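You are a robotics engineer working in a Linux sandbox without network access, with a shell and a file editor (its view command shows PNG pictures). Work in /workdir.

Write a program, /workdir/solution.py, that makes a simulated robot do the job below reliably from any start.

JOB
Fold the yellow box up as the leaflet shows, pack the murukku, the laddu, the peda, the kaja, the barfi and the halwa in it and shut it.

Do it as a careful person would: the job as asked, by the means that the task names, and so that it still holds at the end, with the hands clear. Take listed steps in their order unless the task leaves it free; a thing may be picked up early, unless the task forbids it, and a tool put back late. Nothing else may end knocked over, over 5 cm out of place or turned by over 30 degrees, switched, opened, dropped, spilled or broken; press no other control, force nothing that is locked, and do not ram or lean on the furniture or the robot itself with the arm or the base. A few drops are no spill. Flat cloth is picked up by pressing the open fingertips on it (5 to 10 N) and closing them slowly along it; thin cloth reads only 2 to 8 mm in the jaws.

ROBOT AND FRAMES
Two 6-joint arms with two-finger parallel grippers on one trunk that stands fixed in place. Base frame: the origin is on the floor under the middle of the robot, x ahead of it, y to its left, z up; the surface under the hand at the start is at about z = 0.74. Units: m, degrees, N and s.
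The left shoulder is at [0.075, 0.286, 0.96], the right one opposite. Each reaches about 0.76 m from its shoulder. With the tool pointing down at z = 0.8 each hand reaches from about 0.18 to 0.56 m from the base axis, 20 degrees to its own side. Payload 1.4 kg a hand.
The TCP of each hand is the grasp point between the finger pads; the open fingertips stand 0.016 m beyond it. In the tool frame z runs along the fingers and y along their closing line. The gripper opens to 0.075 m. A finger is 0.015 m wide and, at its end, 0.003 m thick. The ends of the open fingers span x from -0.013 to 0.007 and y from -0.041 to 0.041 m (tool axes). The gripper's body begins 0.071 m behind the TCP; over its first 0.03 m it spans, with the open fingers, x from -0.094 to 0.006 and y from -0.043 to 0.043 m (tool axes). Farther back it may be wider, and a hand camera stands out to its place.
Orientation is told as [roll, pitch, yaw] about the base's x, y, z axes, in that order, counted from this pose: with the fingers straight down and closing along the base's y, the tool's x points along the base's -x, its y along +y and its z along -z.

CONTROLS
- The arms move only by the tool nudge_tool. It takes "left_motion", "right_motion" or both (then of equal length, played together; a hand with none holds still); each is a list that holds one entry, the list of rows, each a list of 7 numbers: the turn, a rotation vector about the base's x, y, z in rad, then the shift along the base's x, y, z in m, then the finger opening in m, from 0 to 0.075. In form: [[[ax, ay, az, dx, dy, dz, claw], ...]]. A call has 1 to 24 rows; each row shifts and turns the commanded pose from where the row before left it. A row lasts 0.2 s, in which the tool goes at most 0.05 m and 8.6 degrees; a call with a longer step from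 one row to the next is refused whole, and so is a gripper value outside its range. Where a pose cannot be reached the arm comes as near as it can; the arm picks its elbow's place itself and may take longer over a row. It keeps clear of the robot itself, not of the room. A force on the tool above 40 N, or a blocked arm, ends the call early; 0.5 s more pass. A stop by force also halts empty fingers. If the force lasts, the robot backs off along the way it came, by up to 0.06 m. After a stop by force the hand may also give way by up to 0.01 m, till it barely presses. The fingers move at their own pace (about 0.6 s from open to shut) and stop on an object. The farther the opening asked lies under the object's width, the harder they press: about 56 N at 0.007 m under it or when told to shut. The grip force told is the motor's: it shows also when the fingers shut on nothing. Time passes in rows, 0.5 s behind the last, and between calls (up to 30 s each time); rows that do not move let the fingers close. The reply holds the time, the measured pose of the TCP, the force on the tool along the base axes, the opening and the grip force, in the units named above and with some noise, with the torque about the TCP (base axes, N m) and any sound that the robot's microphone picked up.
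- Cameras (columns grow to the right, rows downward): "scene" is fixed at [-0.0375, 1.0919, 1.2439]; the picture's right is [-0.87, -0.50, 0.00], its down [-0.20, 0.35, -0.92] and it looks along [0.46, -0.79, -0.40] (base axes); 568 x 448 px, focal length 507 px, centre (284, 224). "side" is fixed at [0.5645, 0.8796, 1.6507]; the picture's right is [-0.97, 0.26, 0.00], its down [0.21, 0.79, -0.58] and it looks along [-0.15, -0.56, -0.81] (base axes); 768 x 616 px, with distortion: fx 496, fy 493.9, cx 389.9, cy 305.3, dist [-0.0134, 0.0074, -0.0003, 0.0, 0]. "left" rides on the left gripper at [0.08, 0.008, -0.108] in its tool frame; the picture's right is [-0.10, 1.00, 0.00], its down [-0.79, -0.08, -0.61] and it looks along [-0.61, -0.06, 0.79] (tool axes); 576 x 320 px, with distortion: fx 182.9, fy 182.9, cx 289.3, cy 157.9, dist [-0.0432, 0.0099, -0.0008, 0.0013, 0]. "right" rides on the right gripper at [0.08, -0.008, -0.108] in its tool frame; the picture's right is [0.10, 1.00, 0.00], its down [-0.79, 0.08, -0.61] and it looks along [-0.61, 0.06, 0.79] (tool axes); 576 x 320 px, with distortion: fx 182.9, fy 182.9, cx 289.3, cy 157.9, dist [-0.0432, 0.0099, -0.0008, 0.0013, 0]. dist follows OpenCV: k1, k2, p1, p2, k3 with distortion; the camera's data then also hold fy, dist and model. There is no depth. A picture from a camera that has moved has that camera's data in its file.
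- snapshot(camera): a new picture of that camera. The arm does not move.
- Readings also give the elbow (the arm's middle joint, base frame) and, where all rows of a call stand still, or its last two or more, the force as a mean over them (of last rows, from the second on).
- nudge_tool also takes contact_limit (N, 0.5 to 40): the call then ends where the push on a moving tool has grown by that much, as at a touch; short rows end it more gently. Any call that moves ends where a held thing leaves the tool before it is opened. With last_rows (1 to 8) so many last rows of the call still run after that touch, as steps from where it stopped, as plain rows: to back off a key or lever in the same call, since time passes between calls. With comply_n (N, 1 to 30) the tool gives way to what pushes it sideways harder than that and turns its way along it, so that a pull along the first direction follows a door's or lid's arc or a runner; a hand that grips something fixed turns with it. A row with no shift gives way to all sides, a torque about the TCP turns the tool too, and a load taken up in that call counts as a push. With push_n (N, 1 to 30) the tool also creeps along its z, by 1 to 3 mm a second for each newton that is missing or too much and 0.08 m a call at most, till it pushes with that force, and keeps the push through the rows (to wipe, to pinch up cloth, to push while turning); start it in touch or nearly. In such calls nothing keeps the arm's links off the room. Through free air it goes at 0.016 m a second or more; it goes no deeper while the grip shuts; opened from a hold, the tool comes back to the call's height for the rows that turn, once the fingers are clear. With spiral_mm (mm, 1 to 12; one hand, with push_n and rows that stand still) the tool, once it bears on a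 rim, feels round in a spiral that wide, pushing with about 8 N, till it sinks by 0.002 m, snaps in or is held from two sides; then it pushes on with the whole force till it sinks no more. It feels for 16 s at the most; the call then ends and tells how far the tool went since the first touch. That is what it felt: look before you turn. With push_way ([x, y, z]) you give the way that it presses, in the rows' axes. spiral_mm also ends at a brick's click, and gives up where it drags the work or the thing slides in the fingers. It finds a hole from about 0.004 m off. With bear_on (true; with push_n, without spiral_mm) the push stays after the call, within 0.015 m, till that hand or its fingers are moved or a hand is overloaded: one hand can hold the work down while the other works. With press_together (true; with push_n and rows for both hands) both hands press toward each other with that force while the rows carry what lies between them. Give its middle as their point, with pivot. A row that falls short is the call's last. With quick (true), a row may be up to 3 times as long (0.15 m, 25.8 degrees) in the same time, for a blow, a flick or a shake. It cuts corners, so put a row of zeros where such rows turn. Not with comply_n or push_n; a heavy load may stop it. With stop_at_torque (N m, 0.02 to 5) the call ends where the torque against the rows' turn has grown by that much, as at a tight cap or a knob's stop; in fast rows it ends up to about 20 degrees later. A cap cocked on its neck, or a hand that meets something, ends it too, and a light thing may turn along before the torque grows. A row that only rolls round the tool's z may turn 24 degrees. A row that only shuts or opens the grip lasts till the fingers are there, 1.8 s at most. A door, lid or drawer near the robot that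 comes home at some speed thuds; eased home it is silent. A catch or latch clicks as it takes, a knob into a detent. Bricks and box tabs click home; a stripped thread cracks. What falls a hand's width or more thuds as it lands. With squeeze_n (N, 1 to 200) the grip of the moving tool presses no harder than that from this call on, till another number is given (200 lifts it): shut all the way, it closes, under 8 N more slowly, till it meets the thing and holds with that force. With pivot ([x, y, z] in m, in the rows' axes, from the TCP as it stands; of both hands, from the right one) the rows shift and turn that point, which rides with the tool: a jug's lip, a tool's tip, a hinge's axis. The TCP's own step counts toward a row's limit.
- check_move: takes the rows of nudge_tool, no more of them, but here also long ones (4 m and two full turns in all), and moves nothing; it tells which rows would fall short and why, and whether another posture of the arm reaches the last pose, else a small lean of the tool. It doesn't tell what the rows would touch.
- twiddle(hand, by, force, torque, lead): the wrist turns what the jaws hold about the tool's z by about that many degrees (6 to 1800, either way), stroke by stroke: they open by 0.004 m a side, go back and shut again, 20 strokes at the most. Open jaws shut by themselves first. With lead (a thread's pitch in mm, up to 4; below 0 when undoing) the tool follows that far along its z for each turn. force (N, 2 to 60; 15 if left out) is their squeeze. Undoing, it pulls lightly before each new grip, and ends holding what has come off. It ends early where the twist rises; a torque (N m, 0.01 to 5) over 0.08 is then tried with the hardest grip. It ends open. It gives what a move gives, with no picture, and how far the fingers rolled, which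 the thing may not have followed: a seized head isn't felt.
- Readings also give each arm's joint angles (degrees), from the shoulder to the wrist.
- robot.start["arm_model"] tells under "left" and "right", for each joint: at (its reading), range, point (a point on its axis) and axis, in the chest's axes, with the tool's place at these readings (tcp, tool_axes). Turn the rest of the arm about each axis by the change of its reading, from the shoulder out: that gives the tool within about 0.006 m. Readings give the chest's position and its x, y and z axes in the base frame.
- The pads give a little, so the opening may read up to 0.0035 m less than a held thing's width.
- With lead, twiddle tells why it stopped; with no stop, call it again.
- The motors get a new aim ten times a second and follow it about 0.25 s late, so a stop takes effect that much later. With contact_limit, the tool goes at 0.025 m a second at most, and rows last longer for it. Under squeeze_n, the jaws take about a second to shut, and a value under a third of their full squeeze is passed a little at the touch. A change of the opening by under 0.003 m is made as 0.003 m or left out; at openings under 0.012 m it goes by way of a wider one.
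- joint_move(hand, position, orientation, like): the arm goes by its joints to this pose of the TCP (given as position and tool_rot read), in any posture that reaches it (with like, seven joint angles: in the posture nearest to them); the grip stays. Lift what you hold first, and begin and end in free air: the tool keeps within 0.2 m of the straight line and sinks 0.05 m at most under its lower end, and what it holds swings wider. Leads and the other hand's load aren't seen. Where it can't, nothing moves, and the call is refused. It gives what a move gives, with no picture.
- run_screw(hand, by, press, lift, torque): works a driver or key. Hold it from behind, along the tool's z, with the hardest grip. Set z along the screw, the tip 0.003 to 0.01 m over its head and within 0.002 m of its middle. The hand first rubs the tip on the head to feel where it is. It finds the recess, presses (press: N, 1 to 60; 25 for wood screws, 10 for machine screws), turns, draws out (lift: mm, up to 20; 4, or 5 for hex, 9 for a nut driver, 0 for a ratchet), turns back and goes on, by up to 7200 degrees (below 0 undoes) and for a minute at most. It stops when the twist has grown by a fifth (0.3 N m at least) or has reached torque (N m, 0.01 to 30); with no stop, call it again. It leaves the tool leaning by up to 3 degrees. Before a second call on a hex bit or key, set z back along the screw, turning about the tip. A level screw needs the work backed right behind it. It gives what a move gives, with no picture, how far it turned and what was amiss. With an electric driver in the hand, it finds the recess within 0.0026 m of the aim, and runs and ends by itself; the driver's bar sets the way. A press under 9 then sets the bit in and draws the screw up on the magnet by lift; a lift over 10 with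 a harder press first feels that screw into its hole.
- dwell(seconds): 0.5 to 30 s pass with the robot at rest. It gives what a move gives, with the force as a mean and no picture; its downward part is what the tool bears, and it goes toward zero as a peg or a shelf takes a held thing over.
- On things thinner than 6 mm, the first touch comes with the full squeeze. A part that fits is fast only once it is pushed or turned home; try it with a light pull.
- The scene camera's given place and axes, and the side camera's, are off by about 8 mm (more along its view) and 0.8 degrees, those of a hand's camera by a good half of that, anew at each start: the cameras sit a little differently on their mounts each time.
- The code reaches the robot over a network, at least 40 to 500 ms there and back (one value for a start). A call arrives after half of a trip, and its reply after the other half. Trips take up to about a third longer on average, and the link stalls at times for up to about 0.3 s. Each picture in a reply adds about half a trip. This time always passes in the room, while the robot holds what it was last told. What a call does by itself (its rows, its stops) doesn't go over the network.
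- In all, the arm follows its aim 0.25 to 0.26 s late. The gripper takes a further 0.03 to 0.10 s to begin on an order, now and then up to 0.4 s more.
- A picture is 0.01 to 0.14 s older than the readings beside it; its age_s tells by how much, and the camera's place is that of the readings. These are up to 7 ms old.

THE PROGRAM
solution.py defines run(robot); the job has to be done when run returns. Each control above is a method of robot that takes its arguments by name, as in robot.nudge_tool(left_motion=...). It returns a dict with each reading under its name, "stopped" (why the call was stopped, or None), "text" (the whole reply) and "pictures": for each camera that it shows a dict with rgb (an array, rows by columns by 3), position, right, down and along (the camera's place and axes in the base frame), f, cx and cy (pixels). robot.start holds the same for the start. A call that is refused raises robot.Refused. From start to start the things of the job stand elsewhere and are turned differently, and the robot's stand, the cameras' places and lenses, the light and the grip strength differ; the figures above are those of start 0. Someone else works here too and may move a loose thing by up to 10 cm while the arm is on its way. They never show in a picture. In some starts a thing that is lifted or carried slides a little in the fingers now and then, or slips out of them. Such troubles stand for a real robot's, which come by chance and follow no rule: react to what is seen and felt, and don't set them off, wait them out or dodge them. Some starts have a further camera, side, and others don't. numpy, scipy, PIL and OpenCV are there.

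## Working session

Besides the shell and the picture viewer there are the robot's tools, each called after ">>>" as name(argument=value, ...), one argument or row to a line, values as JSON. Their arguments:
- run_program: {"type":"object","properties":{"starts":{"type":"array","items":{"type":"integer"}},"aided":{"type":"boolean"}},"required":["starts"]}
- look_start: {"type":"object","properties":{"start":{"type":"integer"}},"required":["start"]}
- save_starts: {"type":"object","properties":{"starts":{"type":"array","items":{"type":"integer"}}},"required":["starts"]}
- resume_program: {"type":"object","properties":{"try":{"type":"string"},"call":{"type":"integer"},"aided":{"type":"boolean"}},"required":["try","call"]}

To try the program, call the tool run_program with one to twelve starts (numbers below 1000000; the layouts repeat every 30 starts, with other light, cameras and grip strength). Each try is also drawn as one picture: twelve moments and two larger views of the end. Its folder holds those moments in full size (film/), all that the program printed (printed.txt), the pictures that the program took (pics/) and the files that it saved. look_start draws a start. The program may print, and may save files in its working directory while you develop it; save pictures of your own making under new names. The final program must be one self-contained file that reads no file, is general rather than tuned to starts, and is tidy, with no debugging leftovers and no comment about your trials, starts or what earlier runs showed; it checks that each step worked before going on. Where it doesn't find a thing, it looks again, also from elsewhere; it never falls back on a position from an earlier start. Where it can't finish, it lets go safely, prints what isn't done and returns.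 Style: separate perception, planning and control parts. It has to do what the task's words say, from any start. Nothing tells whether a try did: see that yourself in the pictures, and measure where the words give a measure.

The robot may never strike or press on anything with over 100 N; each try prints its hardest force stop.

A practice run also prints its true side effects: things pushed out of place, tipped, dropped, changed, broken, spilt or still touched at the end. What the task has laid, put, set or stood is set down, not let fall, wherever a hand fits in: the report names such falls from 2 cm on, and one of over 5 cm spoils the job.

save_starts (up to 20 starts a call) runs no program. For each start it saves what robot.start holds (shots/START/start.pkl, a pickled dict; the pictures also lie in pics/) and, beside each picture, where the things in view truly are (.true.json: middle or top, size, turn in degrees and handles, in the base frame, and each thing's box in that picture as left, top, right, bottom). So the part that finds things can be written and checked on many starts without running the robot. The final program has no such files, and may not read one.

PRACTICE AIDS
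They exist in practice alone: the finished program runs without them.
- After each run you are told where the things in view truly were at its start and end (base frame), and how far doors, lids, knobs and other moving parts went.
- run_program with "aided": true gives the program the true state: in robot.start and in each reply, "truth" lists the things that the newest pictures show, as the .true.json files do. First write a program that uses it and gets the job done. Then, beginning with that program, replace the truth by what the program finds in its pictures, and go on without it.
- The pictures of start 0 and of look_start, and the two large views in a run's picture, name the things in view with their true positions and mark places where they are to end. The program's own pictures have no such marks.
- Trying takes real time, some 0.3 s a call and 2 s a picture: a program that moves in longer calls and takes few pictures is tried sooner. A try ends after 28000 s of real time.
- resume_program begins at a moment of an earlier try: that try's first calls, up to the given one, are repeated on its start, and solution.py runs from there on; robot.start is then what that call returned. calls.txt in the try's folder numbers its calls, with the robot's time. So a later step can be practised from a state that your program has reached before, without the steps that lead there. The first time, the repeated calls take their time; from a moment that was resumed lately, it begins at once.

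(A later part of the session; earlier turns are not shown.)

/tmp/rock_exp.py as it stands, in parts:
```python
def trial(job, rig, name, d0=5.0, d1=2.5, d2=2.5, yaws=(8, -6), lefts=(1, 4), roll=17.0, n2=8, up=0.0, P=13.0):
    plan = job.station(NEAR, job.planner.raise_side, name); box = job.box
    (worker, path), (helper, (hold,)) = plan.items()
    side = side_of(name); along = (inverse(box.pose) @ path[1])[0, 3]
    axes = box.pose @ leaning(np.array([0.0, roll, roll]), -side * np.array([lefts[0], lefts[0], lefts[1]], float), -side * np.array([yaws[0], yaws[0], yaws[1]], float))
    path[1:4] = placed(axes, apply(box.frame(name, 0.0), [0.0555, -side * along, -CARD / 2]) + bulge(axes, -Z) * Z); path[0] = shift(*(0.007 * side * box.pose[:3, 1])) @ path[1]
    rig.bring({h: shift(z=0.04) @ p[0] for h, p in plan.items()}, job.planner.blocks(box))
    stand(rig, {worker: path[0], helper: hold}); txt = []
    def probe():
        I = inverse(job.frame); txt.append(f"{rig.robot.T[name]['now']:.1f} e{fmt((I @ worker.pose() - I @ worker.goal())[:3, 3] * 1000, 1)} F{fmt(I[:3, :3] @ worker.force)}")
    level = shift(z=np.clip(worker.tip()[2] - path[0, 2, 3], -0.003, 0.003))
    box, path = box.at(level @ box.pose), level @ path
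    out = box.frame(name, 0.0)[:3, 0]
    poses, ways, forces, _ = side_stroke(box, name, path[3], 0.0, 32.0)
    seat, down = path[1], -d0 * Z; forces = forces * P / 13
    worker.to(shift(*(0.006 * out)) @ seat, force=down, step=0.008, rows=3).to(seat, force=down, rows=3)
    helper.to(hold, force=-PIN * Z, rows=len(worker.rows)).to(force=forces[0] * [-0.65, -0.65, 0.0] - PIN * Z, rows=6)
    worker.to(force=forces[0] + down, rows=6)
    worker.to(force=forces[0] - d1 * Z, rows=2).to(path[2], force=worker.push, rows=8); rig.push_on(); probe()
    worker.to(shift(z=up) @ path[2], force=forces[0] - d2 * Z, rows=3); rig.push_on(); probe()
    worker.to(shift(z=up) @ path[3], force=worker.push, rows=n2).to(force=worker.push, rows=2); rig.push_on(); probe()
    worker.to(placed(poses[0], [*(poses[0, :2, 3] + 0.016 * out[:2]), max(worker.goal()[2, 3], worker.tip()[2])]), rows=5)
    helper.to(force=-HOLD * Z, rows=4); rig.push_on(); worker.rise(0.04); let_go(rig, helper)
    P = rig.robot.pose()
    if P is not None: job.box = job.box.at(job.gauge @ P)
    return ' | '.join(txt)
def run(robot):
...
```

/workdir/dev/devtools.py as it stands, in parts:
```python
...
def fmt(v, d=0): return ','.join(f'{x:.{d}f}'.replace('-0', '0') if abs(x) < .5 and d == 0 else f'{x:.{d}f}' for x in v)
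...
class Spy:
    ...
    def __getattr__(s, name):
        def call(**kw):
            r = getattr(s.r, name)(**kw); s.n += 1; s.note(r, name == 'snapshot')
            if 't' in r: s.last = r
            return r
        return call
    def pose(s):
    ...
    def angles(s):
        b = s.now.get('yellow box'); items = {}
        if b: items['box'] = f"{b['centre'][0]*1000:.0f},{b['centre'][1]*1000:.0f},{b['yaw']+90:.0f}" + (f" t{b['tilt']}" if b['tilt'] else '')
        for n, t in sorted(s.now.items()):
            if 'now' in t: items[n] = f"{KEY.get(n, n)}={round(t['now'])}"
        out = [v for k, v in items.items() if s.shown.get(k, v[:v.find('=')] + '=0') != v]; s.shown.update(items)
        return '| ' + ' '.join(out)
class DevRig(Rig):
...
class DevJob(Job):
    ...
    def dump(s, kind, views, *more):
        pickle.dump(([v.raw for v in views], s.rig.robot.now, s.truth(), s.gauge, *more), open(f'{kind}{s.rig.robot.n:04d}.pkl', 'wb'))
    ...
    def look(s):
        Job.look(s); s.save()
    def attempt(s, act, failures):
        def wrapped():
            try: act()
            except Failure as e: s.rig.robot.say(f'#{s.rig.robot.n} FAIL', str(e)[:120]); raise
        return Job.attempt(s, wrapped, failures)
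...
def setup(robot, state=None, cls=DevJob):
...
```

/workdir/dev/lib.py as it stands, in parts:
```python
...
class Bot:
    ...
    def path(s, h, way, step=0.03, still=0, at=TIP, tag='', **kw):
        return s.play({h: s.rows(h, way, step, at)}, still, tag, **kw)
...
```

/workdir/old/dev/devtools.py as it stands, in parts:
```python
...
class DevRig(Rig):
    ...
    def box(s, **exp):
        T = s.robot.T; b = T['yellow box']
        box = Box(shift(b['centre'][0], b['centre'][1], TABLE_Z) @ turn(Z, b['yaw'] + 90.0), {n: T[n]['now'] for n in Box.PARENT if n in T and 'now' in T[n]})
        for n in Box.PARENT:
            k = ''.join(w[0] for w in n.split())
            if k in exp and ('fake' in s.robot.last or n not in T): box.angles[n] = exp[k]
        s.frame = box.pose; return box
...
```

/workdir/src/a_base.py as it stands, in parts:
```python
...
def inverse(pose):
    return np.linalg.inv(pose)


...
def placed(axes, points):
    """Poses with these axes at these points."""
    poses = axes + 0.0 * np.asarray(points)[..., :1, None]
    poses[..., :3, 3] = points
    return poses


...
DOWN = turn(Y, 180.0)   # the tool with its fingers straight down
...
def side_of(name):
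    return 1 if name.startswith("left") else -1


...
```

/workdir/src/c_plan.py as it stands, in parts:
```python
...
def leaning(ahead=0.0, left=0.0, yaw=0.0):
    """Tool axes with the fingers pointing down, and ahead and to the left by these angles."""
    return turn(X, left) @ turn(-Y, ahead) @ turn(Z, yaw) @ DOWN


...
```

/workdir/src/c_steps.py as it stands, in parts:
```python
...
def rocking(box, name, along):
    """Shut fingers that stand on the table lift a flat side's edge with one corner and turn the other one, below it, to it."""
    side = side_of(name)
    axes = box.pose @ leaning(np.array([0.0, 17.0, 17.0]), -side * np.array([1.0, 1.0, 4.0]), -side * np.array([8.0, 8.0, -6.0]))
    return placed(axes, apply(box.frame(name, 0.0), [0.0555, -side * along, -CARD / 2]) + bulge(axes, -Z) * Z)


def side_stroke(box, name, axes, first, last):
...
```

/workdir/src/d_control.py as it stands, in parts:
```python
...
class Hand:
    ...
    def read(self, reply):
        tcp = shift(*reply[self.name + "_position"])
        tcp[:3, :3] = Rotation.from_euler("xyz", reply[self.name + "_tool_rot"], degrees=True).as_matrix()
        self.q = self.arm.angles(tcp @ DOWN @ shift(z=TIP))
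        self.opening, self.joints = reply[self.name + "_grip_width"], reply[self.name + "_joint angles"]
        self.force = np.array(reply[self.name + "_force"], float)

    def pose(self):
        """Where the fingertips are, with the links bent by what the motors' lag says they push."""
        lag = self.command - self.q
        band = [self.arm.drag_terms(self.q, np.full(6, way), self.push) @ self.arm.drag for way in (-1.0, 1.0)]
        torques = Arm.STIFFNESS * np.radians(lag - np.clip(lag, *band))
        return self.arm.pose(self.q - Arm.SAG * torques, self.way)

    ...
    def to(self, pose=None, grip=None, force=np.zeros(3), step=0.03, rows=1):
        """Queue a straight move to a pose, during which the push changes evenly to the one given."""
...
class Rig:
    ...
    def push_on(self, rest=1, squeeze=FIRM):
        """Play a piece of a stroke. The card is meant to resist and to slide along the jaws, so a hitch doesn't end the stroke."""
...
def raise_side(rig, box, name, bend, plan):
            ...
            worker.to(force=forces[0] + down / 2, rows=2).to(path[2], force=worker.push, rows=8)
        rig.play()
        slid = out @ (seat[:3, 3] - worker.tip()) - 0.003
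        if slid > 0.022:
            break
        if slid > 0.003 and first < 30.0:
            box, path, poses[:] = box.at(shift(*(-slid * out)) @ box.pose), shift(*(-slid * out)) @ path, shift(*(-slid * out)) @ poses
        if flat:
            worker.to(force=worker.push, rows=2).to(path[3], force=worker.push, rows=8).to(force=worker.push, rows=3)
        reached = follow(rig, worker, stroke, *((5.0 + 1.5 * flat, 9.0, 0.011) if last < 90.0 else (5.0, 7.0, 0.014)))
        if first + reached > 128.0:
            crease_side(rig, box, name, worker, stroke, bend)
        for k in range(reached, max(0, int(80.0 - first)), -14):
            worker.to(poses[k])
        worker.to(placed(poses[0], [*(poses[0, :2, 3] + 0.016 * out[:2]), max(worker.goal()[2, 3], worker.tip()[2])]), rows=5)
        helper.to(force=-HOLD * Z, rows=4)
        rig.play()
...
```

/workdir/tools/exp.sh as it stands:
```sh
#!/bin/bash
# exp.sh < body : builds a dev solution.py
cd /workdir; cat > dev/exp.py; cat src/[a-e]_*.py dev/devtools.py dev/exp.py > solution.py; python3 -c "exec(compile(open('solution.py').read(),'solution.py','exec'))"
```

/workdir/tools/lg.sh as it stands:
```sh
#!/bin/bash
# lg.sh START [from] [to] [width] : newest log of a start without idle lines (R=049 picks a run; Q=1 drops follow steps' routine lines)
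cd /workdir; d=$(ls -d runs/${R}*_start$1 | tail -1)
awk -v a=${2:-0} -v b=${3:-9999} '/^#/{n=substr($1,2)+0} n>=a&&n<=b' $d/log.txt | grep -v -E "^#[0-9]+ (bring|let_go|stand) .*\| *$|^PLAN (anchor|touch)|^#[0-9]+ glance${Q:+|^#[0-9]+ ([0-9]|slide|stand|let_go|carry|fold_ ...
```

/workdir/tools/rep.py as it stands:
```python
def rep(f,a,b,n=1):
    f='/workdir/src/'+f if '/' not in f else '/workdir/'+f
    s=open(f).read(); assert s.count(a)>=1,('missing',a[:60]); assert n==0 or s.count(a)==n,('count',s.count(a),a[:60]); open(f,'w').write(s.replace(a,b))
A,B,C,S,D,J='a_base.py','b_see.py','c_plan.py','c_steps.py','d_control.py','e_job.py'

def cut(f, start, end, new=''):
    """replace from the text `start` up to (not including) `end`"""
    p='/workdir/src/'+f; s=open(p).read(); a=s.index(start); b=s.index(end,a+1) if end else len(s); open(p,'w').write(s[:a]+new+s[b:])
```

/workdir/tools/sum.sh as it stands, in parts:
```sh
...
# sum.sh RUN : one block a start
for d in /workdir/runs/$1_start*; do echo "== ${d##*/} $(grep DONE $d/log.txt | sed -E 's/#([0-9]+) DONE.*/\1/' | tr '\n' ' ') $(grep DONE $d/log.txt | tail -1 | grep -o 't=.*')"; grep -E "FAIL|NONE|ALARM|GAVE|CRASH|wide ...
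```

```bash
cd /workdir; python3 - <<'E'
s=open('/tmp/rock_exp.py').read()
a=s.index("    worker.to(force=forces[0] - d1 * Z, rows=2).to(path[2]"); b=s.index("    worker.to(placed(poses[0]")
s=s[:a]+'''    worker.to(force=forces[0] - d1 * Z, rows=2); rig.push_on(); probe()
    for r in np.linspace(0, 1, 6)[1:]:
        ax = box.pose @ leaning(roll * r, -side * lefts[0], -side * yaws[0]); worker.to(placed(ax, path[1, :3, 3] * (1 - r) + path[2, :3, 3] * r), force=worker.push, rows=2); rig.push_on(); probe()
    for r in np.linspace(0, 1, 8)[1:]:
        ax = box.pose @ leaning(roll, -side * np.interp(r, (0, 1), lefts), -side * np.interp(r, (0, 1), yaws)); worker.to(placed(ax, path[2, :3, 3] * (1 - r) + path[3, :3, 3] * r), force=worker.push, rows=2); rig.push_on(); probe()
'''+s[b:]
s=s.replace('''F{fmt(I[:3, :3] @ worker.force)}")''','''F{fmt(I[:3, :3] @ worker.force)} a{fmt(Rotation.from_matrix((I @ worker.pose() @ inverse(DOWN))[:3, :3]).as_euler('XYZ', degrees=True) * [1, -1, 1], 1)} g{worker.opening*1000:.1f} {rig.robot.T['yellow box']['centre']} {rig.robot.T[name]['centre']}")''').replace("' | '.join(txt)","'\\nPROBE  '.join([''] + txt)")
open('/tmp/rock_exp2.py','w').write(s)
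E
(echo "STATE, NAME, N = '076_start48/state104.pkl', 'left side', 1
VARS = [dict(P=13), dict(P=13), dict(P=9), dict(lefts=(-3, 0))]"; cat /tmp/rock_exp2.py) | tools/exp.sh
```

```text
(no output)
```

>>> resume_program(
  try="076_start48",
  call=104,
  aided=true,
)

```text
start 48: the program ran to its end; ended at 301 s after 69 calls; force stops 0; side effects: none; picture: runs/081_start48/film.png
truly, at the start (base frame, m): yellow box middle [0.414, 0.252, 0.741], turned -95.0 degrees; murukku middle [0.414, 0.005, 0.753], turned -107.0 degrees; yellow box inside top [0.416, 0.252, 0.743], turned -95.0 degrees; laddu middle [0.41, -0.085, 0.761], turned -100.0 degrees; peda middle [0.5, 0.001, 0.753], turned -93.0 degrees; kaja middle [0.496, -0.089, 0.753], turned -86.0 degrees; barfi middle [0.585, -0.002, 0.753], turned -79.0 degrees; halwa middle [0.582, -0.092, 0.754], turned -72.0 degrees; yellow box front wall middle [0.302, 0.262, 0.741], turned to -0.0 degrees (shut 90.0, open 0.0); yellow box wall top middle [0.273, 0.265, 0.741], turned to -0.0 degrees (shut 90.0, open 0.0); yellow box right front ear middle [0.291, 0.141, 0.741], turned to -0.0 degrees (shut 90.0, open 0.0); yellow box inner wall middle [0.245, 0.268, 0.741], turned to -0.0 degrees (shut 90.0, open 0.0); yellow box right side middle [0.403, 0.13, 0.741], turned to 0.0 degrees (shut 90.0, open 0.0); dishcloth middle [0.406, -0.346, 0.759], its own corners [[0.365, -0.324, 0.741], [0.361, -0.403, 0.747], [0.503, -0.394, 0.742], [0.55, -0.271, 0.741]], 27% lying open; yellow box left front ear middle [0.313, 0.384, 0.741], turned to -0.0 degrees (shut 90.0, open 0.0); yellow box left side middle [0.425, 0.373, 0.741], turned to 0.0 degrees (shut 90.0, open 0.0)
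truly, at the end (base frame, m): yellow box middle [0.373, 0.244, 0.742], turned -91.0 degrees; murukku middle [0.414, 0.005, 0.753], turned -107.0 degrees; yellow box inside top [0.374, 0.244, 0.743], turned -91.0 degrees; laddu middle [0.41, -0.085, 0.761], turned -100.0 degrees; peda middle [0.5, 0.001, 0.753], turned -93.0 degrees; kaja middle [0.496, -0.089, 0.753], turned -86.0 degrees; barfi middle [0.585, -0.002, 0.753], turned -79.0 degrees; halwa middle [0.582, -0.092, 0.754], turned -72.0 degrees; yellow box left side middle [0.375, 0.366, 0.742], turned to 0.9 degrees (shut 90.0, open 0.0); yellow box right side middle [0.371, 0.15, 0.767], turned to 95.5 degrees (shut 90.0, open 0.0); yellow box front wall middle [0.26, 0.246, 0.742], turned to 0.0 degrees (shut 90.0, open 0.0); yellow box right front ear middle [0.266, 0.132, 0.769], turned to -42.8 degrees (shut 90.0, open 0.0); yellow box left front ear middle [0.263, 0.368, 0.742], turned to 0.3 degrees (shut 90.0, open 0.0); yellow box wall top middle [0.232, 0.247, 0.742], turned to -0.0 degrees (shut 90.0, open 0.0); yellow box left back ear middle [0.487, 0.363, 0.742], turned to 0.2 degrees (shut 90.0, open 0.0); yellow box inner wall middle [0.203, 0.247, 0.742], turned to -0.0 degrees (shut 90.0, open 0.0)
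truly, parts that move: yellow box front wall turns from 90 (shut) to 0 (open) degrees: -0 at the start, -0 to -0 on the way, 0 at the end; yellow box wall top turns from 90 (shut) to 0 (open) degrees: -0 at the start, -0 to -0 on the way, -0 at the end; yellow box right front ear turns from 90 (shut) to 0 (open) degrees: -0 at the start, -42.8 to -0 on the way, -42.8 at the end; yellow box inner wall turns from 90 (shut) to 0 (open) degrees: -0 at the start, -0 to -0 on the way, -0 at the end; yellow box right side turns from 90 (shut) to 0 (open) degrees: 0 at the start, 0 to 95.6 on the way, 95.5 at the end; yellow box left front ear turns from 90 (shut) to 0 (open) degrees: -0 at the start, -0 to 0.3 on the way, 0.3 at the end; yellow box left side turns from 90 (shut) to 0 (open) degrees: 0 at the start, 0 to 3.8 on the way, 0.9 at the end; yellow box right back ear turns from 90 (shut) to 0 (open) degrees: -42.8 at the start, -42.8 to -42.8 on the way, -42.8 at the end
```

```bash
cd /workdir; grep -h "PROBE\|STOP" $(ls -d runs/*_start48 | tail -1)/log.txt | cut -c7-200
```

```text
{'P': 13} 
 -0.0 e0.0,-3.4,-0.4 F-1,12,0 a-1.4,-0.2,-7.4 g0.0 [0.372, 0.244, 0.741] [0.374, 0.366, 0.741]
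 0.7 e-0.9,-4.2,-0.7 F2,10,3 a-2.0,3.1,-8.0 g0.0 [0.372, 0.244, 0.741] [0.374, 0.366, 0.742]
 1.2 e-0.7,-4.2,-0.6 F0,10,2 a-1.9,6.6,-8.3 g0.0 [0.372, 0.244, 0.741] [0.374, 0.366, 0.742]
 1.7 e-0.9,-4.4,-0.6 F2,10,3 a-2.0,9.8,-8.3 g0.0 [0.372, 0.244, 0.741] [0.374, 0.366, 0.742]
 2.2 e-0.6,-4.4,-0.8 F0,11,4 a-1.7,13.2,-8.2 g0.0 [0.372, 0.244, 0.741] [0.374, 0.366, 0.743]
 1.5 e-0.1,-4.5,-1.0 F1,10,3 a-1.7,17.0,-8.3 g0.0 [0.372, 0.244, 0.741] [0.374, 0.366, 0.742]
 -0.0 e6.4,-5.8,2.3 F-1,10,3 a-2.7,18.3,-5.9 g0.0 [0.372, 0.244, 0.741] [0.374, 0.366, 0.741]
 -0.0 e6.9,-5.4,1.7 F-1,10,4 a-3.2,18.3,-4.0 g0.0 [0.372, 0.244, 0.741] [0.374, 0.366, 0.741]
 -0.0 e5.7,-5.1,1.5 F-1,11,2 a-3.3,18.2,-1.9 g0.0 [0.372, 0.244, 0.741] [0.374, 0.366, 0.741]
 -0.0 e6.1,-4.7,1.3 F-1,9,4 a-3.7,18.4,0.1 g0.0 [0.372, 0.244, 0.741] [0.374, 0.366, 0.741]
 -0.0 e6.5,-5.0,1.4 F-1,9,4 a-4.3,18.4,1.8 g0.0 [0.372, 0.244, 0.741] [0.374, 0.366, 0.741]
 -0.0 e6.1,-4.8,1.2 F-1,9,4 a-4.9,18.5,3.7 g0.0 [0.372, 0.244, 0.741] [0.374, 0.366, 0.741]
 -0.0 e7.0,-4.2,1.0 F0,9,4 a-4.9,18.6,6.0 g0.0 [0.372, 0.244, 0.741] [0.374, 0.366, 0.741]
{'P': 13} 
 -0.0 e-0.0,-3.3,-0.6 F0,13,4 a-1.1,-0.2,-8.0 g0.0 [0.372, 0.244, 0.741] [0.375, 0.366, 0.741]
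 0.8 e-1.0,-4.4,-0.4 F1,10,4 a-1.8,3.1,-8.6 g0.0 [0.372, 0.244, 0.741] [0.375, 0.366, 0.742]
 1.2 e-1.2,-4.3,-0.4 F2,10,4 a-2.2,6.5,-8.7 g0.0 [0.372, 0.244, 0.741] [0.375, 0.366, 0.742]
 1.7 e-0.9,-4.5,-0.7 F1,10,4 a-2.1,9.8,-8.6 g0.0 [0.372, 0.244, 0.741] [0.375, 0.366, 0.742]
 2.1 e-1.0,-4.4,-0.8 F2,10,3 a-2.0,12.9,-8.8 g0.0 [0.372, 0.244, 0.741] [0.375, 0.366, 0.742]
 1.4 e-0.4,-4.8,-0.8 F0,10,4 a-2.2,16.6,-8.7 g0.0 [0.372, 0.244, 0.741] [0.375, 0.366, 0.742]
 -0.0 e1.9,-5.4,0.1 F-1,9,1 a-2.8,17.4,-6.1 g0.0 [0.372, 0.244, 0.741] [0.375, 0.366, 0.741]
 -0.0 e2.2,-5.2,-0.2 F-1,10,4 a-3.1,17.5,-4.4 g0.0 [0.372, 0.244, 0.741] [0.375, 0.366, 0.741]
 -0.0 e2.4,-5.1,-0.3 F-1,10,5 a-3.2,17.3,-2.2 g0.0 [0.372, 0.244, 0.741] [0.375, 0.366, 0.741]
 0.0 e2.3,-4.8,-0.4 F-2,10,5 a-3.9,17.3,-0.3 g0.0 [0.372, 0.244, 0.741] [0.375, 0.366, 0.742]
 0.1 e2.5,-4.6,-0.3 F-2,10,4 a-4.1,17.5,1.5 g0.0 [0.373, 0.244, 0.741] [0.375, 0.366, 0.742]
 0.1 e2.6,-4.7,-0.4 F-2,9,6 a-4.8,17.6,3.6 g0.0 [0.373, 0.244, 0.741] [0.375, 0.366, 0.742]
 0.2 e2.6,-4.3,-0.5 F-1,10,4 a-5.0,17.7,5.7 g0.0 [0.373, 0.243, 0.741] [0.375, 0.366, 0.742]
{'P': 9} 
 0.2 e-0.3,-3.7,-0.4 F0,10,1 a-1.4,-0.2,-8.0 g0.0 [0.373, 0.244, 0.741] [0.375, 0.366, 0.742]
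 0.9 e-0.6,-4.4,-0.5 F2,8,4 a-1.7,3.0,-8.6 g0.0 [0.373, 0.244, 0.741] [0.375, 0.366, 0.742]
 1.3 e-0.6,-4.5,-0.5 F0,7,4 a-2.0,6.4,-9.0 g0.0 [0.373, 0.244, 0.741] [0.375, 0.366, 0.742]
 1.4 e-0.6,-4.6,-0.8 F0,7,3 a-2.0,9.5,-9.0 g0.0 [0.373, 0.244, 0.741] [0.375, 0.366, 0.742]
 1.3 e-0.2,-4.7,-0.4 F1,7,4 a-1.7,13.4,-8.9 g0.0 [0.373, 0.244, 0.741] [0.375, 0.366, 0.742]
 -0.0 e3.2,-5.5,-0.5 F2,6,2 a-2.2,17.8,-9.1 g0.0 [0.373, 0.244, 0.741] [0.375, 0.366, 0.741]
 -0.0 e4.7,-5.1,-0.2 F-1,6,4 a-2.4,18.1,-6.4 g0.0 [0.373, 0.244, 0.741] [0.375, 0.366, 0.741]
 -0.0 e4.8,-5.2,-0.2 F-1,6,4 a-2.9,18.1,-4.7 g0.0 [0.373, 0.244, 0.741] [0.375, 0.366, 0.741]
 -0.0 e4.9,-5.0,-0.2 F-2,7,4 a-3.2,18.1,-2.6 g0.0 [0.373, 0.244, 0.741] [0.375, 0.366, 0.741]
 0.0 e5.2,-5.2,-0.0 F-1,8,2 a-3.6,18.1,-0.6 g0.0 [0.373, 0.244, 0.741] [0.375, 0.366, 0.742]
 0.1 e5.1,-5.3,-0.1 F-2,8,4 a-4.5,18.1,0.9 g0.0 [0.373, 0.244, 0.741] [0.375, 0.366, 0.742]
 0.2 e5.0,-5.2,-0.2 F-1,6,3 a-4.8,18.0,3.3 g0.0 [0.373, 0.244, 0.741] [0.375, 0.366, 0.742]
 0.2 e5.2,-4.6,-0.0 F0,7,2 a-4.9,18.1,5.3 g0.0 [0.373, 0.244, 0.741] [0.375, 0.366, 0.742]
{'lefts': (-3, 0)} 
 0.2 e1.2,-3.8,-0.1 F1,12,2 a2.5,0.2,-7.7 g0.0 [0.373, 0.244, 0.741] [0.375, 0.366, 0.742]
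 0.9 e0.1,-3.9,-0.4 F2,10,4 a2.4,3.4,-8.3 g0.0 [0.373, 0.244, 0.741] [0.375, 0.366, 0.742]
 1.6 e0.5,-4.0,-0.3 F2,10,4 a2.3,6.6,-8.5 g0.0 [0.373, 0.244, 0.741] [0.375, 0.366, 0.742]
 2.2 e0.8,-3.8,-0.4 F1,10,5 a2.2,10.2,-8.6 g0.0 [0.373, 0.244, 0.741] [0.375, 0.366, 0.743]
 2.8 e1.0,-3.9,-0.5 F1,10,4 a2.2,13.4,-8.7 g0.0 [0.373, 0.244, 0.741] [0.375, 0.366, 0.743]
 3.5 e1.2,-3.8,-0.4 F1,10,5 a2.5,17.0,-8.7 g0.0 [0.372, 0.244, 0.741] [0.375, 0.366, 0.743]
 3.7 e2.2,-3.8,0.2 F-2,9,6 a2.0,17.6,-5.9 g0.0 [0.372, 0.244, 0.741] [0.375, 0.366, 0.743]
 3.6 e1.6,-4.0,-0.0 F-3,9,6 a1.7,16.9,-4.0 g0.0 [0.373, 0.244, 0.741] [0.375, 0.366, 0.743]
 3.6 e1.9,-4.0,0.1 F-2,11,5 a1.1,17.1,-2.3 g0.0 [0.373, 0.244, 0.741] [0.375, 0.366, 0.743]
 3.6 e1.8,-4.1,0.0 F-3,10,6 a0.5,17.2,-0.5 g0.0 [0.373, 0.244, 0.741] [0.375, 0.366, 0.743]
 3.7 e1.5,-3.8,-0.2 F-2,10,6 a0.2,16.8,1.6 g0.0 [0.373, 0.244, 0.741] [0.375, 0.366, 0.743]
 3.8 e1.5,-3.8,0.1 F-2,10,5 a-0.2,17.0,3.5 g0.0 [0.373, 0.244, 0.741] [0.375, 0.366, 0.743]
 3.8 e1.8,-3.5,0.2 F-1,11,5 a-0.3,17.3,5.7 g0.0 [0.373, 0.244, 0.741] [0.375, 0.366, 0.743]
```

```bash
cd /workdir; (echo "STATE, NAME, N = '076_start48/state104.pkl', 'left side', 1
VARS = [dict(P=7, lefts=(-4, 2)), dict(P=9, lefts=(-4, 2)), dict(lefts=(-3, 4)), dict(lefts=(1, 4)), dict(lefts=(-1, 4)), dict(lefts=(-6, 0)), dict(lefts=(-9, 0)), dict(lefts=(-4, 2), P=7), dict(lefts=(-4, 2), P=9, d2=0), dict(lefts=(-4, 2), d2=0), dict(lefts=(-4, 2), d1=1, d2=0), dict(lefts=(1, 4))]"; cat /tmp/rock_exp.py) | tools/exp.sh
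```

```text
(no output)
```

>>> resume_program(
  try="076_start48",
  call=104,
  aided=true,
)

```text
start 48: the program ran to its end; ended at 426 s after 85 calls; force stops 0; side effects: none; picture: runs/082_start48/film.png
truly, at the start (base frame, m): yellow box middle [0.414, 0.252, 0.741], turned -95.0 degrees; murukku middle [0.414, 0.005, 0.753], turned -107.0 degrees; yellow box inside top [0.416, 0.252, 0.743], turned -95.0 degrees; laddu middle [0.41, -0.085, 0.761], turned -100.0 degrees; peda middle [0.5, 0.001, 0.753], turned -93.0 degrees; kaja middle [0.496, -0.089, 0.753], turned -86.0 degrees; barfi middle [0.585, -0.002, 0.753], turned -79.0 degrees; halwa middle [0.582, -0.092, 0.754], turned -72.0 degrees; yellow box front wall middle [0.302, 0.262, 0.741], turned to -0.0 degrees (shut 90.0, open 0.0); yellow box wall top middle [0.273, 0.265, 0.741], turned to -0.0 degrees (shut 90.0, open 0.0); yellow box right front ear middle [0.291, 0.141, 0.741], turned to -0.0 degrees (shut 90.0, open 0.0); yellow box inner wall middle [0.245, 0.268, 0.741], turned to -0.0 degrees (shut 90.0, open 0.0); yellow box right side middle [0.403, 0.13, 0.741], turned to 0.0 degrees (shut 90.0, open 0.0); dishcloth middle [0.406, -0.346, 0.759], its own corners [[0.365, -0.324, 0.741], [0.361, -0.403, 0.747], [0.503, -0.394, 0.742], [0.55, -0.271, 0.741]], 27% lying open; yellow box left front ear middle [0.313, 0.384, 0.741], turned to -0.0 degrees (shut 90.0, open 0.0); yellow box left side middle [0.425, 0.373, 0.741], turned to 0.0 degrees (shut 90.0, open 0.0)
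truly, at the end (base frame, m): yellow box middle [0.373, 0.244, 0.742], turned -91.0 degrees; murukku middle [0.414, 0.005, 0.753], turned -107.0 degrees; yellow box inside top [0.375, 0.244, 0.743], turned -91.0 degrees; laddu middle [0.41, -0.085, 0.761], turned -100.0 degrees; peda middle [0.5, 0.001, 0.753], turned -93.0 degrees; kaja middle [0.496, -0.089, 0.753], turned -86.0 degrees; barfi middle [0.585, -0.002, 0.753], turned -79.0 degrees; halwa middle [0.582, -0.092, 0.754], turned -72.0 degrees; yellow box left side middle [0.376, 0.366, 0.742], turned to 1.3 degrees (shut 90.0, open 0.0); yellow box right side middle [0.371, 0.15, 0.767], turned to 95.5 degrees (shut 90.0, open 0.0); yellow box front wall middle [0.261, 0.247, 0.742], turned to 0.0 degrees (shut 90.0, open 0.0); yellow box left front ear middle [0.264, 0.369, 0.742], turned to 0.0 degrees (shut 90.0, open 0.0); yellow box right front ear middle [0.266, 0.133, 0.769], turned to -42.7 degrees (shut 90.0, open 0.0); yellow box wall top middle [0.232, 0.248, 0.742], turned to -0.0 degrees (shut 90.0, open 0.0); yellow box left back ear middle [0.488, 0.363, 0.742], turned to 0.1 degrees (shut 90.0, open 0.0); yellow box inner wall middle [0.204, 0.248, 0.742], turned to -0.0 degrees (shut 90.0, open 0.0)
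truly, parts that move: yellow box front wall turns from 90 (shut) to 0 (open) degrees: -0 at the start, -0 to -0 on the way, 0 at the end; yellow box wall top turns from 90 (shut) to 0 (open) degrees: -0 at the start, -0 to -0 on the way, -0 at the end; yellow box right front ear turns from 90 (shut) to 0 (open) degrees: -0 at the start, -42.8 to -0 on the way, -42.7 at the end; yellow box inner wall turns from 90 (shut) to 0 (open) degrees: -0 at the start, -0 to -0 on the way, -0 at the end; yellow box right side turns from 90 (shut) to 0 (open) degrees: 0 at the start, 0 to 95.6 on the way, 95.5 at the end; yellow box left front ear turns from 90 (shut) to 0 (open) degrees: -0 at the start, -0 to -0 on the way, 0 at the end; yellow box left side turns from 90 (shut) to 0 (open) degrees: 0 at the start, 0 to 5.5 on the way, 1.3 at the end; yellow box right back ear turns from 90 (shut) to 0 (open) degrees: -42.8 at the start, -42.8 to -42.8 on the way, -42.8 at the end
```

```bash
cd /workdir; grep -h "PROBE\|STOP" $(ls -d runs/*_start48 | tail -1)/log.txt | cut -c7-200; R=076 tools/lg.sh 54 33 170 220 | grep -v "bring\|glance" | head -50
```

```text
{'P': 7, 'lefts': (-4, 2)} 1.5 e-0.6,-4.3,-0.8 F1,5,2 | 1.5 e-0.5,-4.3,-0.7 F1,5,0 | 0.3 e2.7,-4.2,-0.1 F-1,4,2
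{'P': 9, 'lefts': (-4, 2)} 3.4 e2.0,-4.1,-0.5 F2,6,2 | 3.4 e2.1,-4.1,-0.4 F2,8,1 | 0.3 e2.5,-4.2,-0.1 F-1,6,4
{'lefts': (-3, 4)} 3.7 e1.0,-3.9,-0.7 F1,10,4 | 3.7 e1.2,-3.9,-0.7 F1,9,2 | 4.4 e1.8,-3.9,0.1 F-1,10,1
{'lefts': (1, 4)} 4.9 e0.6,-4.2,-1.2 F1,12,2 | 4.9 e0.7,-4.2,-1.2 F1,10,3 | 5.4 e2.1,-3.7,-0.5 F-1,10,4
{'lefts': (-1, 4)} 4.9 e1.3,-3.6,-0.9 F1,10,3 | 4.9 e1.3,-3.6,-0.9 F0,11,3 | 5.5 e2.1,-3.8,-0.6 F-1,10,2
{'lefts': (-6, 0)} 4.7 e1.5,-3.2,-0.3 F0,10,2 | 4.7 e1.7,-3.2,-0.4 F2,10,3 | 4.0 e2.7,-3.2,0.4 F-1,11,3
{'lefts': (-9, 0)} 3.8 e1.7,-3.0,-0.1 F1,10,4 | 3.8 e1.8,-3.0,-0.2 F1,9,4 | 4.0 e1.7,-3.2,0.4 F-3,10,4
{'lefts': (-4, 2), 'P': 7} 1.7 e3.1,-4.3,-0.5 F1,5,3 | 1.7 e5.1,-4.3,-0.5 F1,5,2 | 0.3 e5.1,-4.2,-0.1 F-2,5,5
{'lefts': (-4, 2), 'P': 9, 'd2': 0} 3.3 e0.5,-3.6,-0.6 F1,7,4 | 3.3 e1.1,-4.3,-0.4 F-1,5,0 | 3.8 e1.2,-3.5,0.1 F-2,7,2
{'lefts': (-4, 2), 'd2': 0} 4.2 e-0.0,-2.9,-0.5 F0,11,5 | 4.2 e0.5,-3.6,-0.3 F0,10,1 | 4.6 e0.4,-3.4,-0.3 F-2,12,3
{'lefts': (-4, 2), 'd1': 1, 'd2': 0} 4.1 e1.1,-3.1,-0.4 F0,11,2 | 4.1 e1.2,-3.4,-0.4 F0,10,0 | 4.6 e1.2,-3.7,-0.5 F-2,10,2
{'lefts': (1, 4)} 4.2 e-0.1,-3.7,-0.7 F1,10,3 | 4.2 e0.0,-3.8,-0.7 F0,11,4 | 4.5 e1.7,-3.6,-0.3 F-2,12,3
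#33 DONE find t=53 real=68 cpu=11
PLAN raise the right side r5:-0.00 l95:0.98 gap 15
PLAN slide the box l0:1.00 r0:0.98 gap 90
PLAN slide the box l0:1.00 r0:0.98 gap 90
#39 slide l 106,91,3 e -25,1,1 F -5,1,9 r 66,-146,4 e -2,-5,0 F -4,0,5 | 357,231,6
#40 slide l 106,91,3 e 12,-3,0 F -4,1,6 r 66,-146,4 e 7,-5,0 F -2,-1,10 | 377,236,0
#41 slide l 106,91,3 e 23,-3,0 F -1,-1,3 r 66,-146,4 e 9,-3,0 F 1,1,9 | 381,237,-1
#42 slide l 106,91,3 e 22,-3,0 F 2,-1,8 r 66,-146,4 e 8,-1,0 F 3,1,8
#43 slide l 106,91,3 e 23,-2,0 F 2,-1,9 r 66,-146,4 e 7,0,0 F 1,-1,8
#44 slide l 106,91,73 e -4,-1,-3 F 0,0,-2 r 66,-146,74 e 2,-2,3 F -3,-3,0 | 378,237,0
#48 LOOK 280/283 369,238,-1 e 0,0,0 
PLAN raise the right side r5:0.03 l95:0.98 gap 14
LAG  [l lag 2.8,4.8,2.1,-4.6,-5.7,2.1 47mm 6.3deg]  [r lag 3.3,-2.1,-2.0,-14.6,-5.3,3.2 106mm 20.5deg]
#55 STOP raise_side stopped in row 23 (right hand): the arm was blocked (hand on something outside); the commanded pose is now the measured one | rs=2
#55 FAIL stopped in row 23 (right hand): the arm was blocked (hand on something outside); the commanded pose is now the measured 
#56 retreat l 8,28,4 e -1,-1,0 F 1,-1,1 r -15,-154,3 e -1,1,0 F 1,2,0 | rs=1
#57 retreat l 9,42,62 e -2,-1,-3 F 0,0,0 | 378,238,-1
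#58 retreat r -33,-155,60 e 7,4,3 F 1,0,-1
#64 LOOK 298/301 369,239,-1 e 1,-1,1 rs=1(-0) rfe=0(+0) rbe=0(+0)
PLAN raise the right side r4:0.11 l68:0.90 gap 33
LAG  [l lag 2.6,4.7,2.1,-3.0,-1.0,0.6 42mm 4.5deg]  [r lag 3.3,-2.2,-1.8,-14.9,-5.1,3.2 105mm 20.5deg]
#71 STOP raise_side stopped in row 23 (right hand): the arm was blocked (hand on something outside); the commanded pose is now the measured one
#71 FAIL stopped in row 23 (right hand): the arm was blocked (hand on something outside); the commanded pose is now the measured 
#72 retreat l 8,24,4 e -1,-1,0 F 1,0,3 r -17,-153,3 e 0,1,1 F 0,-1,0
#73 retreat l 9,52,58 e -3,-1,-5 F 0,-1,-1
#74 retreat r -34,-154,60 e 6,4,1 F 0,0,-2
#80 LOOK 302/303 369,239,-1 e 0,-1,0 rs=1(-0) rfe=0(+0) rbe=0(+0)
PLAN raise the right side r4:0.04 l69:0.90 gap 40
LAG  [l lag 2.4,4.1,1.8,-3.0,0.9,0.8 33mm 3.8deg]  [r lag 3.3,-2.3,-1.4,-15.0,-5.2,3.0 104mm 20.4deg]
#87 STOP raise_side stopped in row 23 (right hand): the arm was blocked (hand on something outside); the commanded pose is now the measured one
#87 FAIL stopped in row 23 (right hand): the arm was blocked (hand on something outside); the commanded pose is now the measured 
#88 retreat l -41,26,6 e -1,-1,0 F 3,0,2 r -16,-153,3 e -1,1,0 F 1,0,2
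#89 retreat l -41,53,59 e -1,-1,-4 F 0,-1,-1 | 378,239,-1
#90 retreat r -33,-154,60 e 5,2,-2 F 0,0,-1
#96 LOOK 278/282 369,240,-1 e 0,-1,0 rs=1(-0) rfe=0(+0) rbe=-0
PLAN raise the right side r5:0.04 l309:0.89 gap 24
#102 raise_side l -40,25,6 e -1,0,0 F 0,10,19 r -15,-152,2 e -1,-3,2 F 2,-8,1 | rs=4
LAG  [r lag 1.7,-4.8,-3.9,-10.2,-4.1,2.6 118mm 20.0deg]
#104 STOP 13/32 t6.5 stopped in row 17 (right hand): the arm was blocked (hand on something outside); the commanded pose is now the measured one | 378,240,-1 rs=0
LAG  [l lag 1.5,3.4,2.1,1.4,1.2,-0.9 40mm 6.9deg]  [r lag 0.4,-1.2,-1.4,-0.2,-1.1,0.8 26mm 3.3deg]
#106 STOP push_on stopped in row 5 (right hand): the arm was blocked; the commanded pose is now the measured one | 376,231,-1
#107 raise_side l -43,16,5 e 0,0,1 F 0,2,18 r -15,-168,72 e -4,3,0 F 1,3,-1
#114 LOOK 279/281 367,232,-1 e 1,-1,1 rs=0(-0) rfe=-0(-0) rbe=-0(-0)
PLAN raise the right side r5:-0.55 l314:0.83 gap 26
#120 raise_side l 10,25,5 e -2,-1,0 F -1,10,17 r -15,-152,2 e -2,-3,2 F 3,-8,2 | rs=4
LAG  [r lag 1.6,-4.6,-4.1,-10.4,-4.1,2.7 118mm 20.1deg]
#122 STOP 13/32 t6.5 stopped in row 17 (right hand): the arm was blocked (hand on something outside); the commanded pose is now the measured one | rs=0
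LAG  [l lag 2.1,4.5,2.4,0.7,4.0,-1.9 52mm 8.6deg]  [r lag 0.3,-1.8,-0.5,-0.6,-1.1,0.8 25mm 3.3deg]
#124 STOP push_on stopped in row 5 (right hand): the arm was blocked; the commanded pose is now the measured one | 376,228,-1
#125 raise_side l 8,21,4 e 0,0,1 F 0,1,19 r -15,-168,72 e -2,3,-1 F 1,2,0
```

```bash
cd /workdir; grep -A1 -H "^LAG" runs/*/log.txt | grep -v "^--" | sed -e 's/runs\///; s/\/log.txt//; s/; the commanded.*//; s/lag [-0-9.,]* //g; s/^[0-9a-z_]*-#/   #/' | paste - - | cut -c1-190 | tail -50
```

```text
072_start24:LAG  [r 101mm 19deg cmd 59,50,77,16,96,48]	   #56 STOP raise_side stopped in row 11 (right hand): the arm was blocked (hand on something outside)
072_start24:LAG  [r 101mm 20deg cmd 59,50,77,16,96,48]	   #73 STOP raise_side stopped in row 11 (right hand): the arm was blocked (hand on something outside)
073_start24:LAG  [r 32mm 4.6deg]	   #75 STOP bring stopped in row 9 (right hand): the arm was blocked
073_start24:LAG  [l 27mm 2.0deg]  [r 95mm 18.7deg]	   #103 STOP P11.0 stopped in row 5 (right hand): the arm was blocked (hand on something outside)
073_start24:LAG  [l 27mm 3.4deg]  [r 29mm 4.0deg]	   #133 STOP P18.0 stopped in row 5 (right hand): the arm was blocked
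075_start21:LAG  [l 9mm 3.0deg]	   #418 STOP push_on stopped in row 7 (left hand): the arm was blocked
075_start21:LAG  [l 12mm 3.8deg]	   #425 STOP push_on stopped in row 7 (left hand): the arm was blocked
075_start21:LAG  [l 13mm 4.3deg]  [r 104mm 14.8deg]	   #427 STOP push_on stopped in row 6 (left hand): the arm was blocked
076_start31:LAG  [l 57mm 4.1deg]	   #319 STOP 5/55 t1.5 stopped in row 4 (left hand): the arm was blocked
076_start51:LAG  [r 28mm 4.4deg]	   #361 STOP push_on stopped in row 7 (right hand): the arm was blocked
076_start54:LAG  [l 47mm 6.3deg]  [r 106mm 20.5deg]	   #55 STOP raise_side stopped in row 23 (right hand): the arm was blocked (hand on something outside)
076_start54:LAG  [l 42mm 4.5deg]  [r 105mm 20.5deg]	   #71 STOP raise_side stopped in row 23 (right hand): the arm was blocked (hand on something outside)
076_start54:LAG  [l 33mm 3.8deg]  [r 104mm 20.4deg]	   #87 STOP raise_side stopped in row 23 (right hand): the arm was blocked (hand on something outside)
076_start54:LAG  [r 118mm 20.0deg]	   #104 STOP 13/32 t6.5 stopped in row 17 (right hand): the arm was blocked (hand on something outside)
076_start54:LAG  [l 40mm 6.9deg]  [r 26mm 3.3deg]	   #106 STOP push_on stopped in row 5 (right hand): the arm was blocked
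076_start54:LAG  [r 118mm 20.1deg]	   #122 STOP 13/32 t6.5 stopped in row 17 (right hand): the arm was blocked (hand on something outside)
076_start54:LAG  [l 52mm 8.6deg]  [r 25mm 3.3deg]	   #124 STOP push_on stopped in row 5 (right hand): the arm was blocked
076_start54:LAG  [l 44mm 7.8deg]  [r 102mm 20.1deg]	   #150 STOP raise_side stopped in row 23 (right hand): the arm was blocked (hand on something outside)
076_start54:LAG  [l 32mm 3.8deg]  [r 102mm 19.6deg]	   #166 STOP raise_side stopped in row 23 (right hand): the arm was blocked (hand on something outside)
```

```bash
cd /workdir; sed -n 1,101p src/c_plan.py; sed -n '/^class Options/,/^def route/p' src/c_plan.py
```

```text
# ======================================================================== planning

DICE = np.random.default_rng(0)


class Failure(Exception):
    """A step did not work."""


class Hitch(Failure):
    """A move ended early but gently: something slid between the fingers, the arm stuck, or a pose was not quite in reach."""


class Block:
    """An obstacle: the space between two corners in some frame."""

    def __init__(self, pose, low, high):
        self.half = (np.array(high) - low) / 2
        self.into = inverse(pose @ shift(*(low + self.half)))

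    def grown(self, by):
        return Block(inverse(self.into), -self.half - by, self.half + by)

    def gaps(self, balls):
        beyond = np.abs(apply(self.into, balls[..., :3])) - self.half
        return norm(np.maximum(beyond, 0.0)) + np.minimum(beyond.max(-1), 0.0) - balls[..., 3]


def panel_block(box, name):
    return Block(box.frame(name), [*Box.OUTLINE[name].min(0), -CARD / 2], [*Box.OUTLINE[name].max(0), CARD / 2])


def panel_blocks(box, without=()):
    return [panel_block(box, name) for name in Box.PANELS if name not in without and box.corners(name)[..., 2].max() > TABLE_Z + 0.01]


def side_blocks(box, margin):
    return [panel_block(box, hand + " side").grown(margin) for hand in HANDS]


STAND = Block(np.eye(4), [-0.4, -0.6, TABLE_Z], [0.16, 0.6, 0.89])
# Balls (x, y, z, radius) that cover one finger and the rest of a hand, from the point between the fingertips.
FINGER = np.array([(0, 2, -3, 3), (-4, 3, -14, 6), (-2, 5, -30, 6), (-3, 8, -50, 8), (-22, 8, -50, 8), (-6, 10, -72, 11), (-33, 10, -72, 11),
                   (-11, 4, -22, 6), (-18, 5, -30, 6), (-25, 5, -37, 6), (-32, 6, -43, 6), (-40, 6, -50, 7), (-49, 6, -58, 7),
                   (-60, 8, -68, 9), (-73, 6, -73, 7), (-84, 4, -76, 6)]) / 1000
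PALM = np.array([(x, y, -97, 14) for x in (-76, -44, -10) for y in (-29, 0, 29)]
                + [(-44, 0, z, 31) for z in (-125, -155, -185, -215)]
                + [(-82, 0, -118, 16), (10, 0, -132, 9), (35, 0, -132, 9), (60, 0, -132, 9), (88, 0, -134, 20)]) / 1000


def gripper_balls(opening):
    finger = FINGER + np.multiply.outer(opening, [[0.0, 0.5, 0.0, 0.0]])
    return np.concatenate([finger, finger * [1, -1, 1, 1], np.broadcast_to(PALM, finger.shape[:-2] + PALM.shape)], -2)


def arm_balls(arm, q, opening, mount=np.eye(4)):
    """Balls that cover a hand and its arm."""
    pose, _, points, links = arm.chain(q)
    gripper = gripper_balls(np.broadcast_to(opening, q.shape[:-1]))
    parts = np.linspace(0.0, 1.0, 6)[:, None]
    centres = [apply(pose, gripper[..., :3]), apply(links[..., 3, :, :], arm.points[4] + [[0, 0, 0.026], [-0.04, 0, 0.026]]),
               points[..., 3:4, :] * (1 - parts) + points[..., 2:3, :] * parts,
               points[..., 2:3, :] * (1 - parts) + points[..., 1:2, :] * parts]
    centres = apply(mount, np.concatenate(centres, -2))
    radii = np.r_[FINGER[:, 3], FINGER[:, 3], PALM[:, 3], 0.037, 0.03, [0.04] * 6, [0.044] * 6]
    return np.concatenate([centres, np.broadcast_to(radii[:, None], centres.shape[:-1] + (1,))], -1)


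def ball_gaps(balls, others):
    """Distance from each ball to the nearest of the others."""
    others = others.reshape(-1, 4)
    nearest = (cdist(balls.reshape(-1, 4)[:, :3], others[:, :3]) - others[:, 3]).min(1)
    return nearest.reshape(balls.shape[:-1]) - balls[..., 3]


class Postures:
    """A batch of postures of one arm, both as it truly stands and as the robot takes it to be commanded."""

    def __init__(self, arm, q, opening=0.0, force=np.zeros(3)):
        command = q + arm.give(q, force)
        self.true = arm_balls(arm, q + arm.errors[:6] + arm.SAG * arm.load(q), opening, arm.mount(arm.errors))
        self.told = arm_balls(arm, command, opening)
        self.room = np.minimum(np.minimum(arm.room(q), arm.room(command)), np.minimum(q[..., 2] - 24.0, q[..., 1] + 60.0))

    def slack(self, blocks):
        """Free space in m round each posture. A degree to a joint's limit counts as a millimetre."""
        hand = self.told[..., :-12, :]
        own = norm(hand[..., None, :3] - self.told[..., None, -5:, :3]) - hand[..., 3:] - 0.036
        gaps = [(self.room[..., None] - 3.0) / 1000, own.min(-1), STAND.gaps(hand) - 0.016,
                STAND.gaps(self.true[..., :-12, :]), np.where(self.true[..., 3] > 0.0065, self.true[..., 2] - self.true[..., 3] - TABLE_Z, 1.0)]
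        return functools.reduce(np.minimum, [gap.min(-1) for gap in gaps + [block.gaps(self.true) for block in blocks]])

    def slack_to(self, other):
        return np.minimum(ball_gaps(self.true, other.true), ball_gaps(self.told, other.told) - 0.005).min(-1)

    def __getitem__(self, which):
        part = copy.copy(self)
        part.true, part.told, part.room = self.true[which], self.told[which], self.room[which]
        return part


class Options:
    """Ways in which a hand could do one thing: paths of poses, rated by the free space round them."""

    def __init__(self, hand, paths, costs, blocks, opening=0.0, force=np.zeros(3), keep=150):
        count = paths.shape[1]
        some = np.arange(count) if count < 20 else np.linspace(0, count - 1, 9).round().astype(int)
        q = hand.arm.solve(paths[:, some])
        reached = np.flatnonzero(hand.arm.room(q).min(1) > 3.0)
        postures = Postures(hand.arm, q[reached], np.broadcast_to(opening, count)[some], np.broadcast_to(force, (count, 3))[some])
        scores = merit(postures.slack(blocks).min(1)) - costs[reached] - hand.variety * DICE.random(len(reached))
        order = np.argsort(-scores)[:min(keep, np.isfinite(scores).sum())]
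        self.hand, self.numbers, self.scores, self.postures = hand, reached[order], scores[order], postures[order]
        self.paths = paths[self.numbers]
        if os.environ.get('OPT'): print(hand.name, 'paths', len(paths), np.isfinite(costs).sum(), 'reached', len(reached), np.isfinite(costs[reached]).sum(), 'free', len(order), (postures.slack(blocks)[postures.slack(blocks).min(1).argmax()] * 1000).round() if len(reached) else q[hand.arm.room(q).min(1).argmax()][[0, -1]], file=sys.stdout)  # DEV


def best_one(choices, task):
    """The path that rates best among these options, under its hand."""
    best = max(choices, key=lambda options: options.scores.max(initial=-np.inf))
    if not len(best.scores):
        raise Failure("no hand has room to " + task)
    note(task, best.hand.name[0], best.numbers[0], round(best.scores[0], 2))  # DEV
    return {best.hand: best.paths[0]}


def best_pair(choices, task):
    """Of pairs of options for the two hands, the two paths that go best together, each under its hand."""
    best, top = None, -np.inf
    for first, second in choices:
        for k, score in enumerate(first.scores[:25] if len(second.scores) else ()):
            if score + second.scores[0] + 1.0 <= top:
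                break
            crossed = np.maximum(first.hand.side * (second.paths[:, 0, 1, 3] - first.paths[k, 0, 1, 3]), 0.0)
            totals = score + second.scores + merit(second.postures.slack_to(first.postures[k]).min(1), 0.025) - 10.0 * crossed
            if totals.max() > top:
                best, top = ((first, k), (second, totals.argmax())), totals.max()
    if best is None:
        raise Failure("the hands have no room to " + task)
    note(task, *[f'{o.hand.name[0]}{o.numbers[k]}:{o.scores[k]:.2f}' for o, k in best], f'gap {best[0][0].postures[best[0][1]].slack_to(best[1][0].postures[best[1][1]]).min() * 1000:.0f}')  # DEV
    return {options.hand: options.paths[k] for options, k in best}


def press_poses(pose, spots):
    """Poses of shut fingers that stand on these spots of the flat card, and how awkward each is."""
    ahead, left, yaw = grid((0, 12, 22, 32, 42), (-46, -38, -27, -14, 0, 14, 27, 38, 46), (-95, -68, -48, -28, 0, 28, 48, 68, 95))
    axes = (pose @ leaning(ahead, left, yaw))[:, None]
    points = apply(pose, np.c_[spots, np.full(len(spots), CARD)])
    poses = placed(axes, points + bulge(axes, -Z) * Z).reshape(-1, 4, 4)
    return poses, 0.8 * (1.0 + poses[:, 2, 2]) + np.repeat(np.abs(yaw), len(spots)) / 2000


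def pinch_poses(spots, ways):
    """In a panel's frame, poses of jaws round it: their tips at one of the spots and pointing one of the ways."""
    spot, way, flip = grid(range(len(spots)), ways, (0, 180))
    r, t = np.array(spots)[spot.astype(int)].T
    return shift(r, t) @ turn(Z, way) @ turn(Y, 90.0) @ turn(Z, 90.0 + flip)


def route(arm, start, goal, opening, blocks, other, margin):
```

```bash
cd /workdir; sed -n '54,56p' runs/076_start54/calls.txt | cut -c1-600; ls runs/076_start54/pics | sed -n '60,66p' | tr '\n' ' '; cat runs/076_start54/pics/055_right.json 2>/dev/null | cut -c1-400
```

```text
54 106.5 s nudge_tool
55 108.3 s dwell
56 109.7 s nudge_tool
086_left.png 099_left.json 099_left.png 100_right.json 100_right.png 104_right.json 104_right.png 
```

```bash
cd /workdir; python3 - <<'E'
exec(open('/workdir/tools/rep.py').read())
rep('dev/devtools.py',"            if 't' in r: s.last = r\n","            if 't' in r: s.last = r\n            if name != 'snapshot': pickle.dump((s.n, name, kw, {k: v for k, v in r.items() if k not in ('pictures', 'truth')}), open('raw.pkl', 'ab'))\n")
rep(S,'''    """Shut fingers that stand on the table lift a flat side's edge with one corner and turn the other one, below it, to it."""
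    side = side_of(name)
    axes = box.pose @ leaning(np.array([0.0, 17.0, 17.0]), -side * np.array([1.0, 1.0, 4.0]), -side * np.array([8.0, 8.0, -6.0]))''',
'''    """Shut fingers that stand on the table lift a flat side's edge with one corner and turn the other one, below it, to it.

    At first they overhang the edge a little, so that it doesn't bear on their very tips.
    """
    side = side_of(name)
    axes = box.pose @ leaning(np.array([0.0, 17.0, 17.0]), side * np.array([3.0, 3.0, -4.0]), -side * np.array([8.0, 8.0, -6.0]))''')
rep(D,'''            worker.to(force=worker.push, rows=2).to(path[3], force=worker.push, rows=8).to(force=worker.push, rows=3)''','''            worker.to(force=forces[0] + down / 5, rows=2).to(path[3], force=worker.push, rows=8).to(force=worker.push, rows=3)''')
E
tools/exp.sh <<'E'
def run(robot):
    DevRig.verbose = True
    job, rig = setup(robot, '076_start54/state48.pkl'); job.trust = True
    for k in range(2):
        job.attempt(functools.partial(job.raise_side, 'right side'), 0); job.look()
        if job.box.angles['right side'] > 20: break
E
```

```text
(no output)
```

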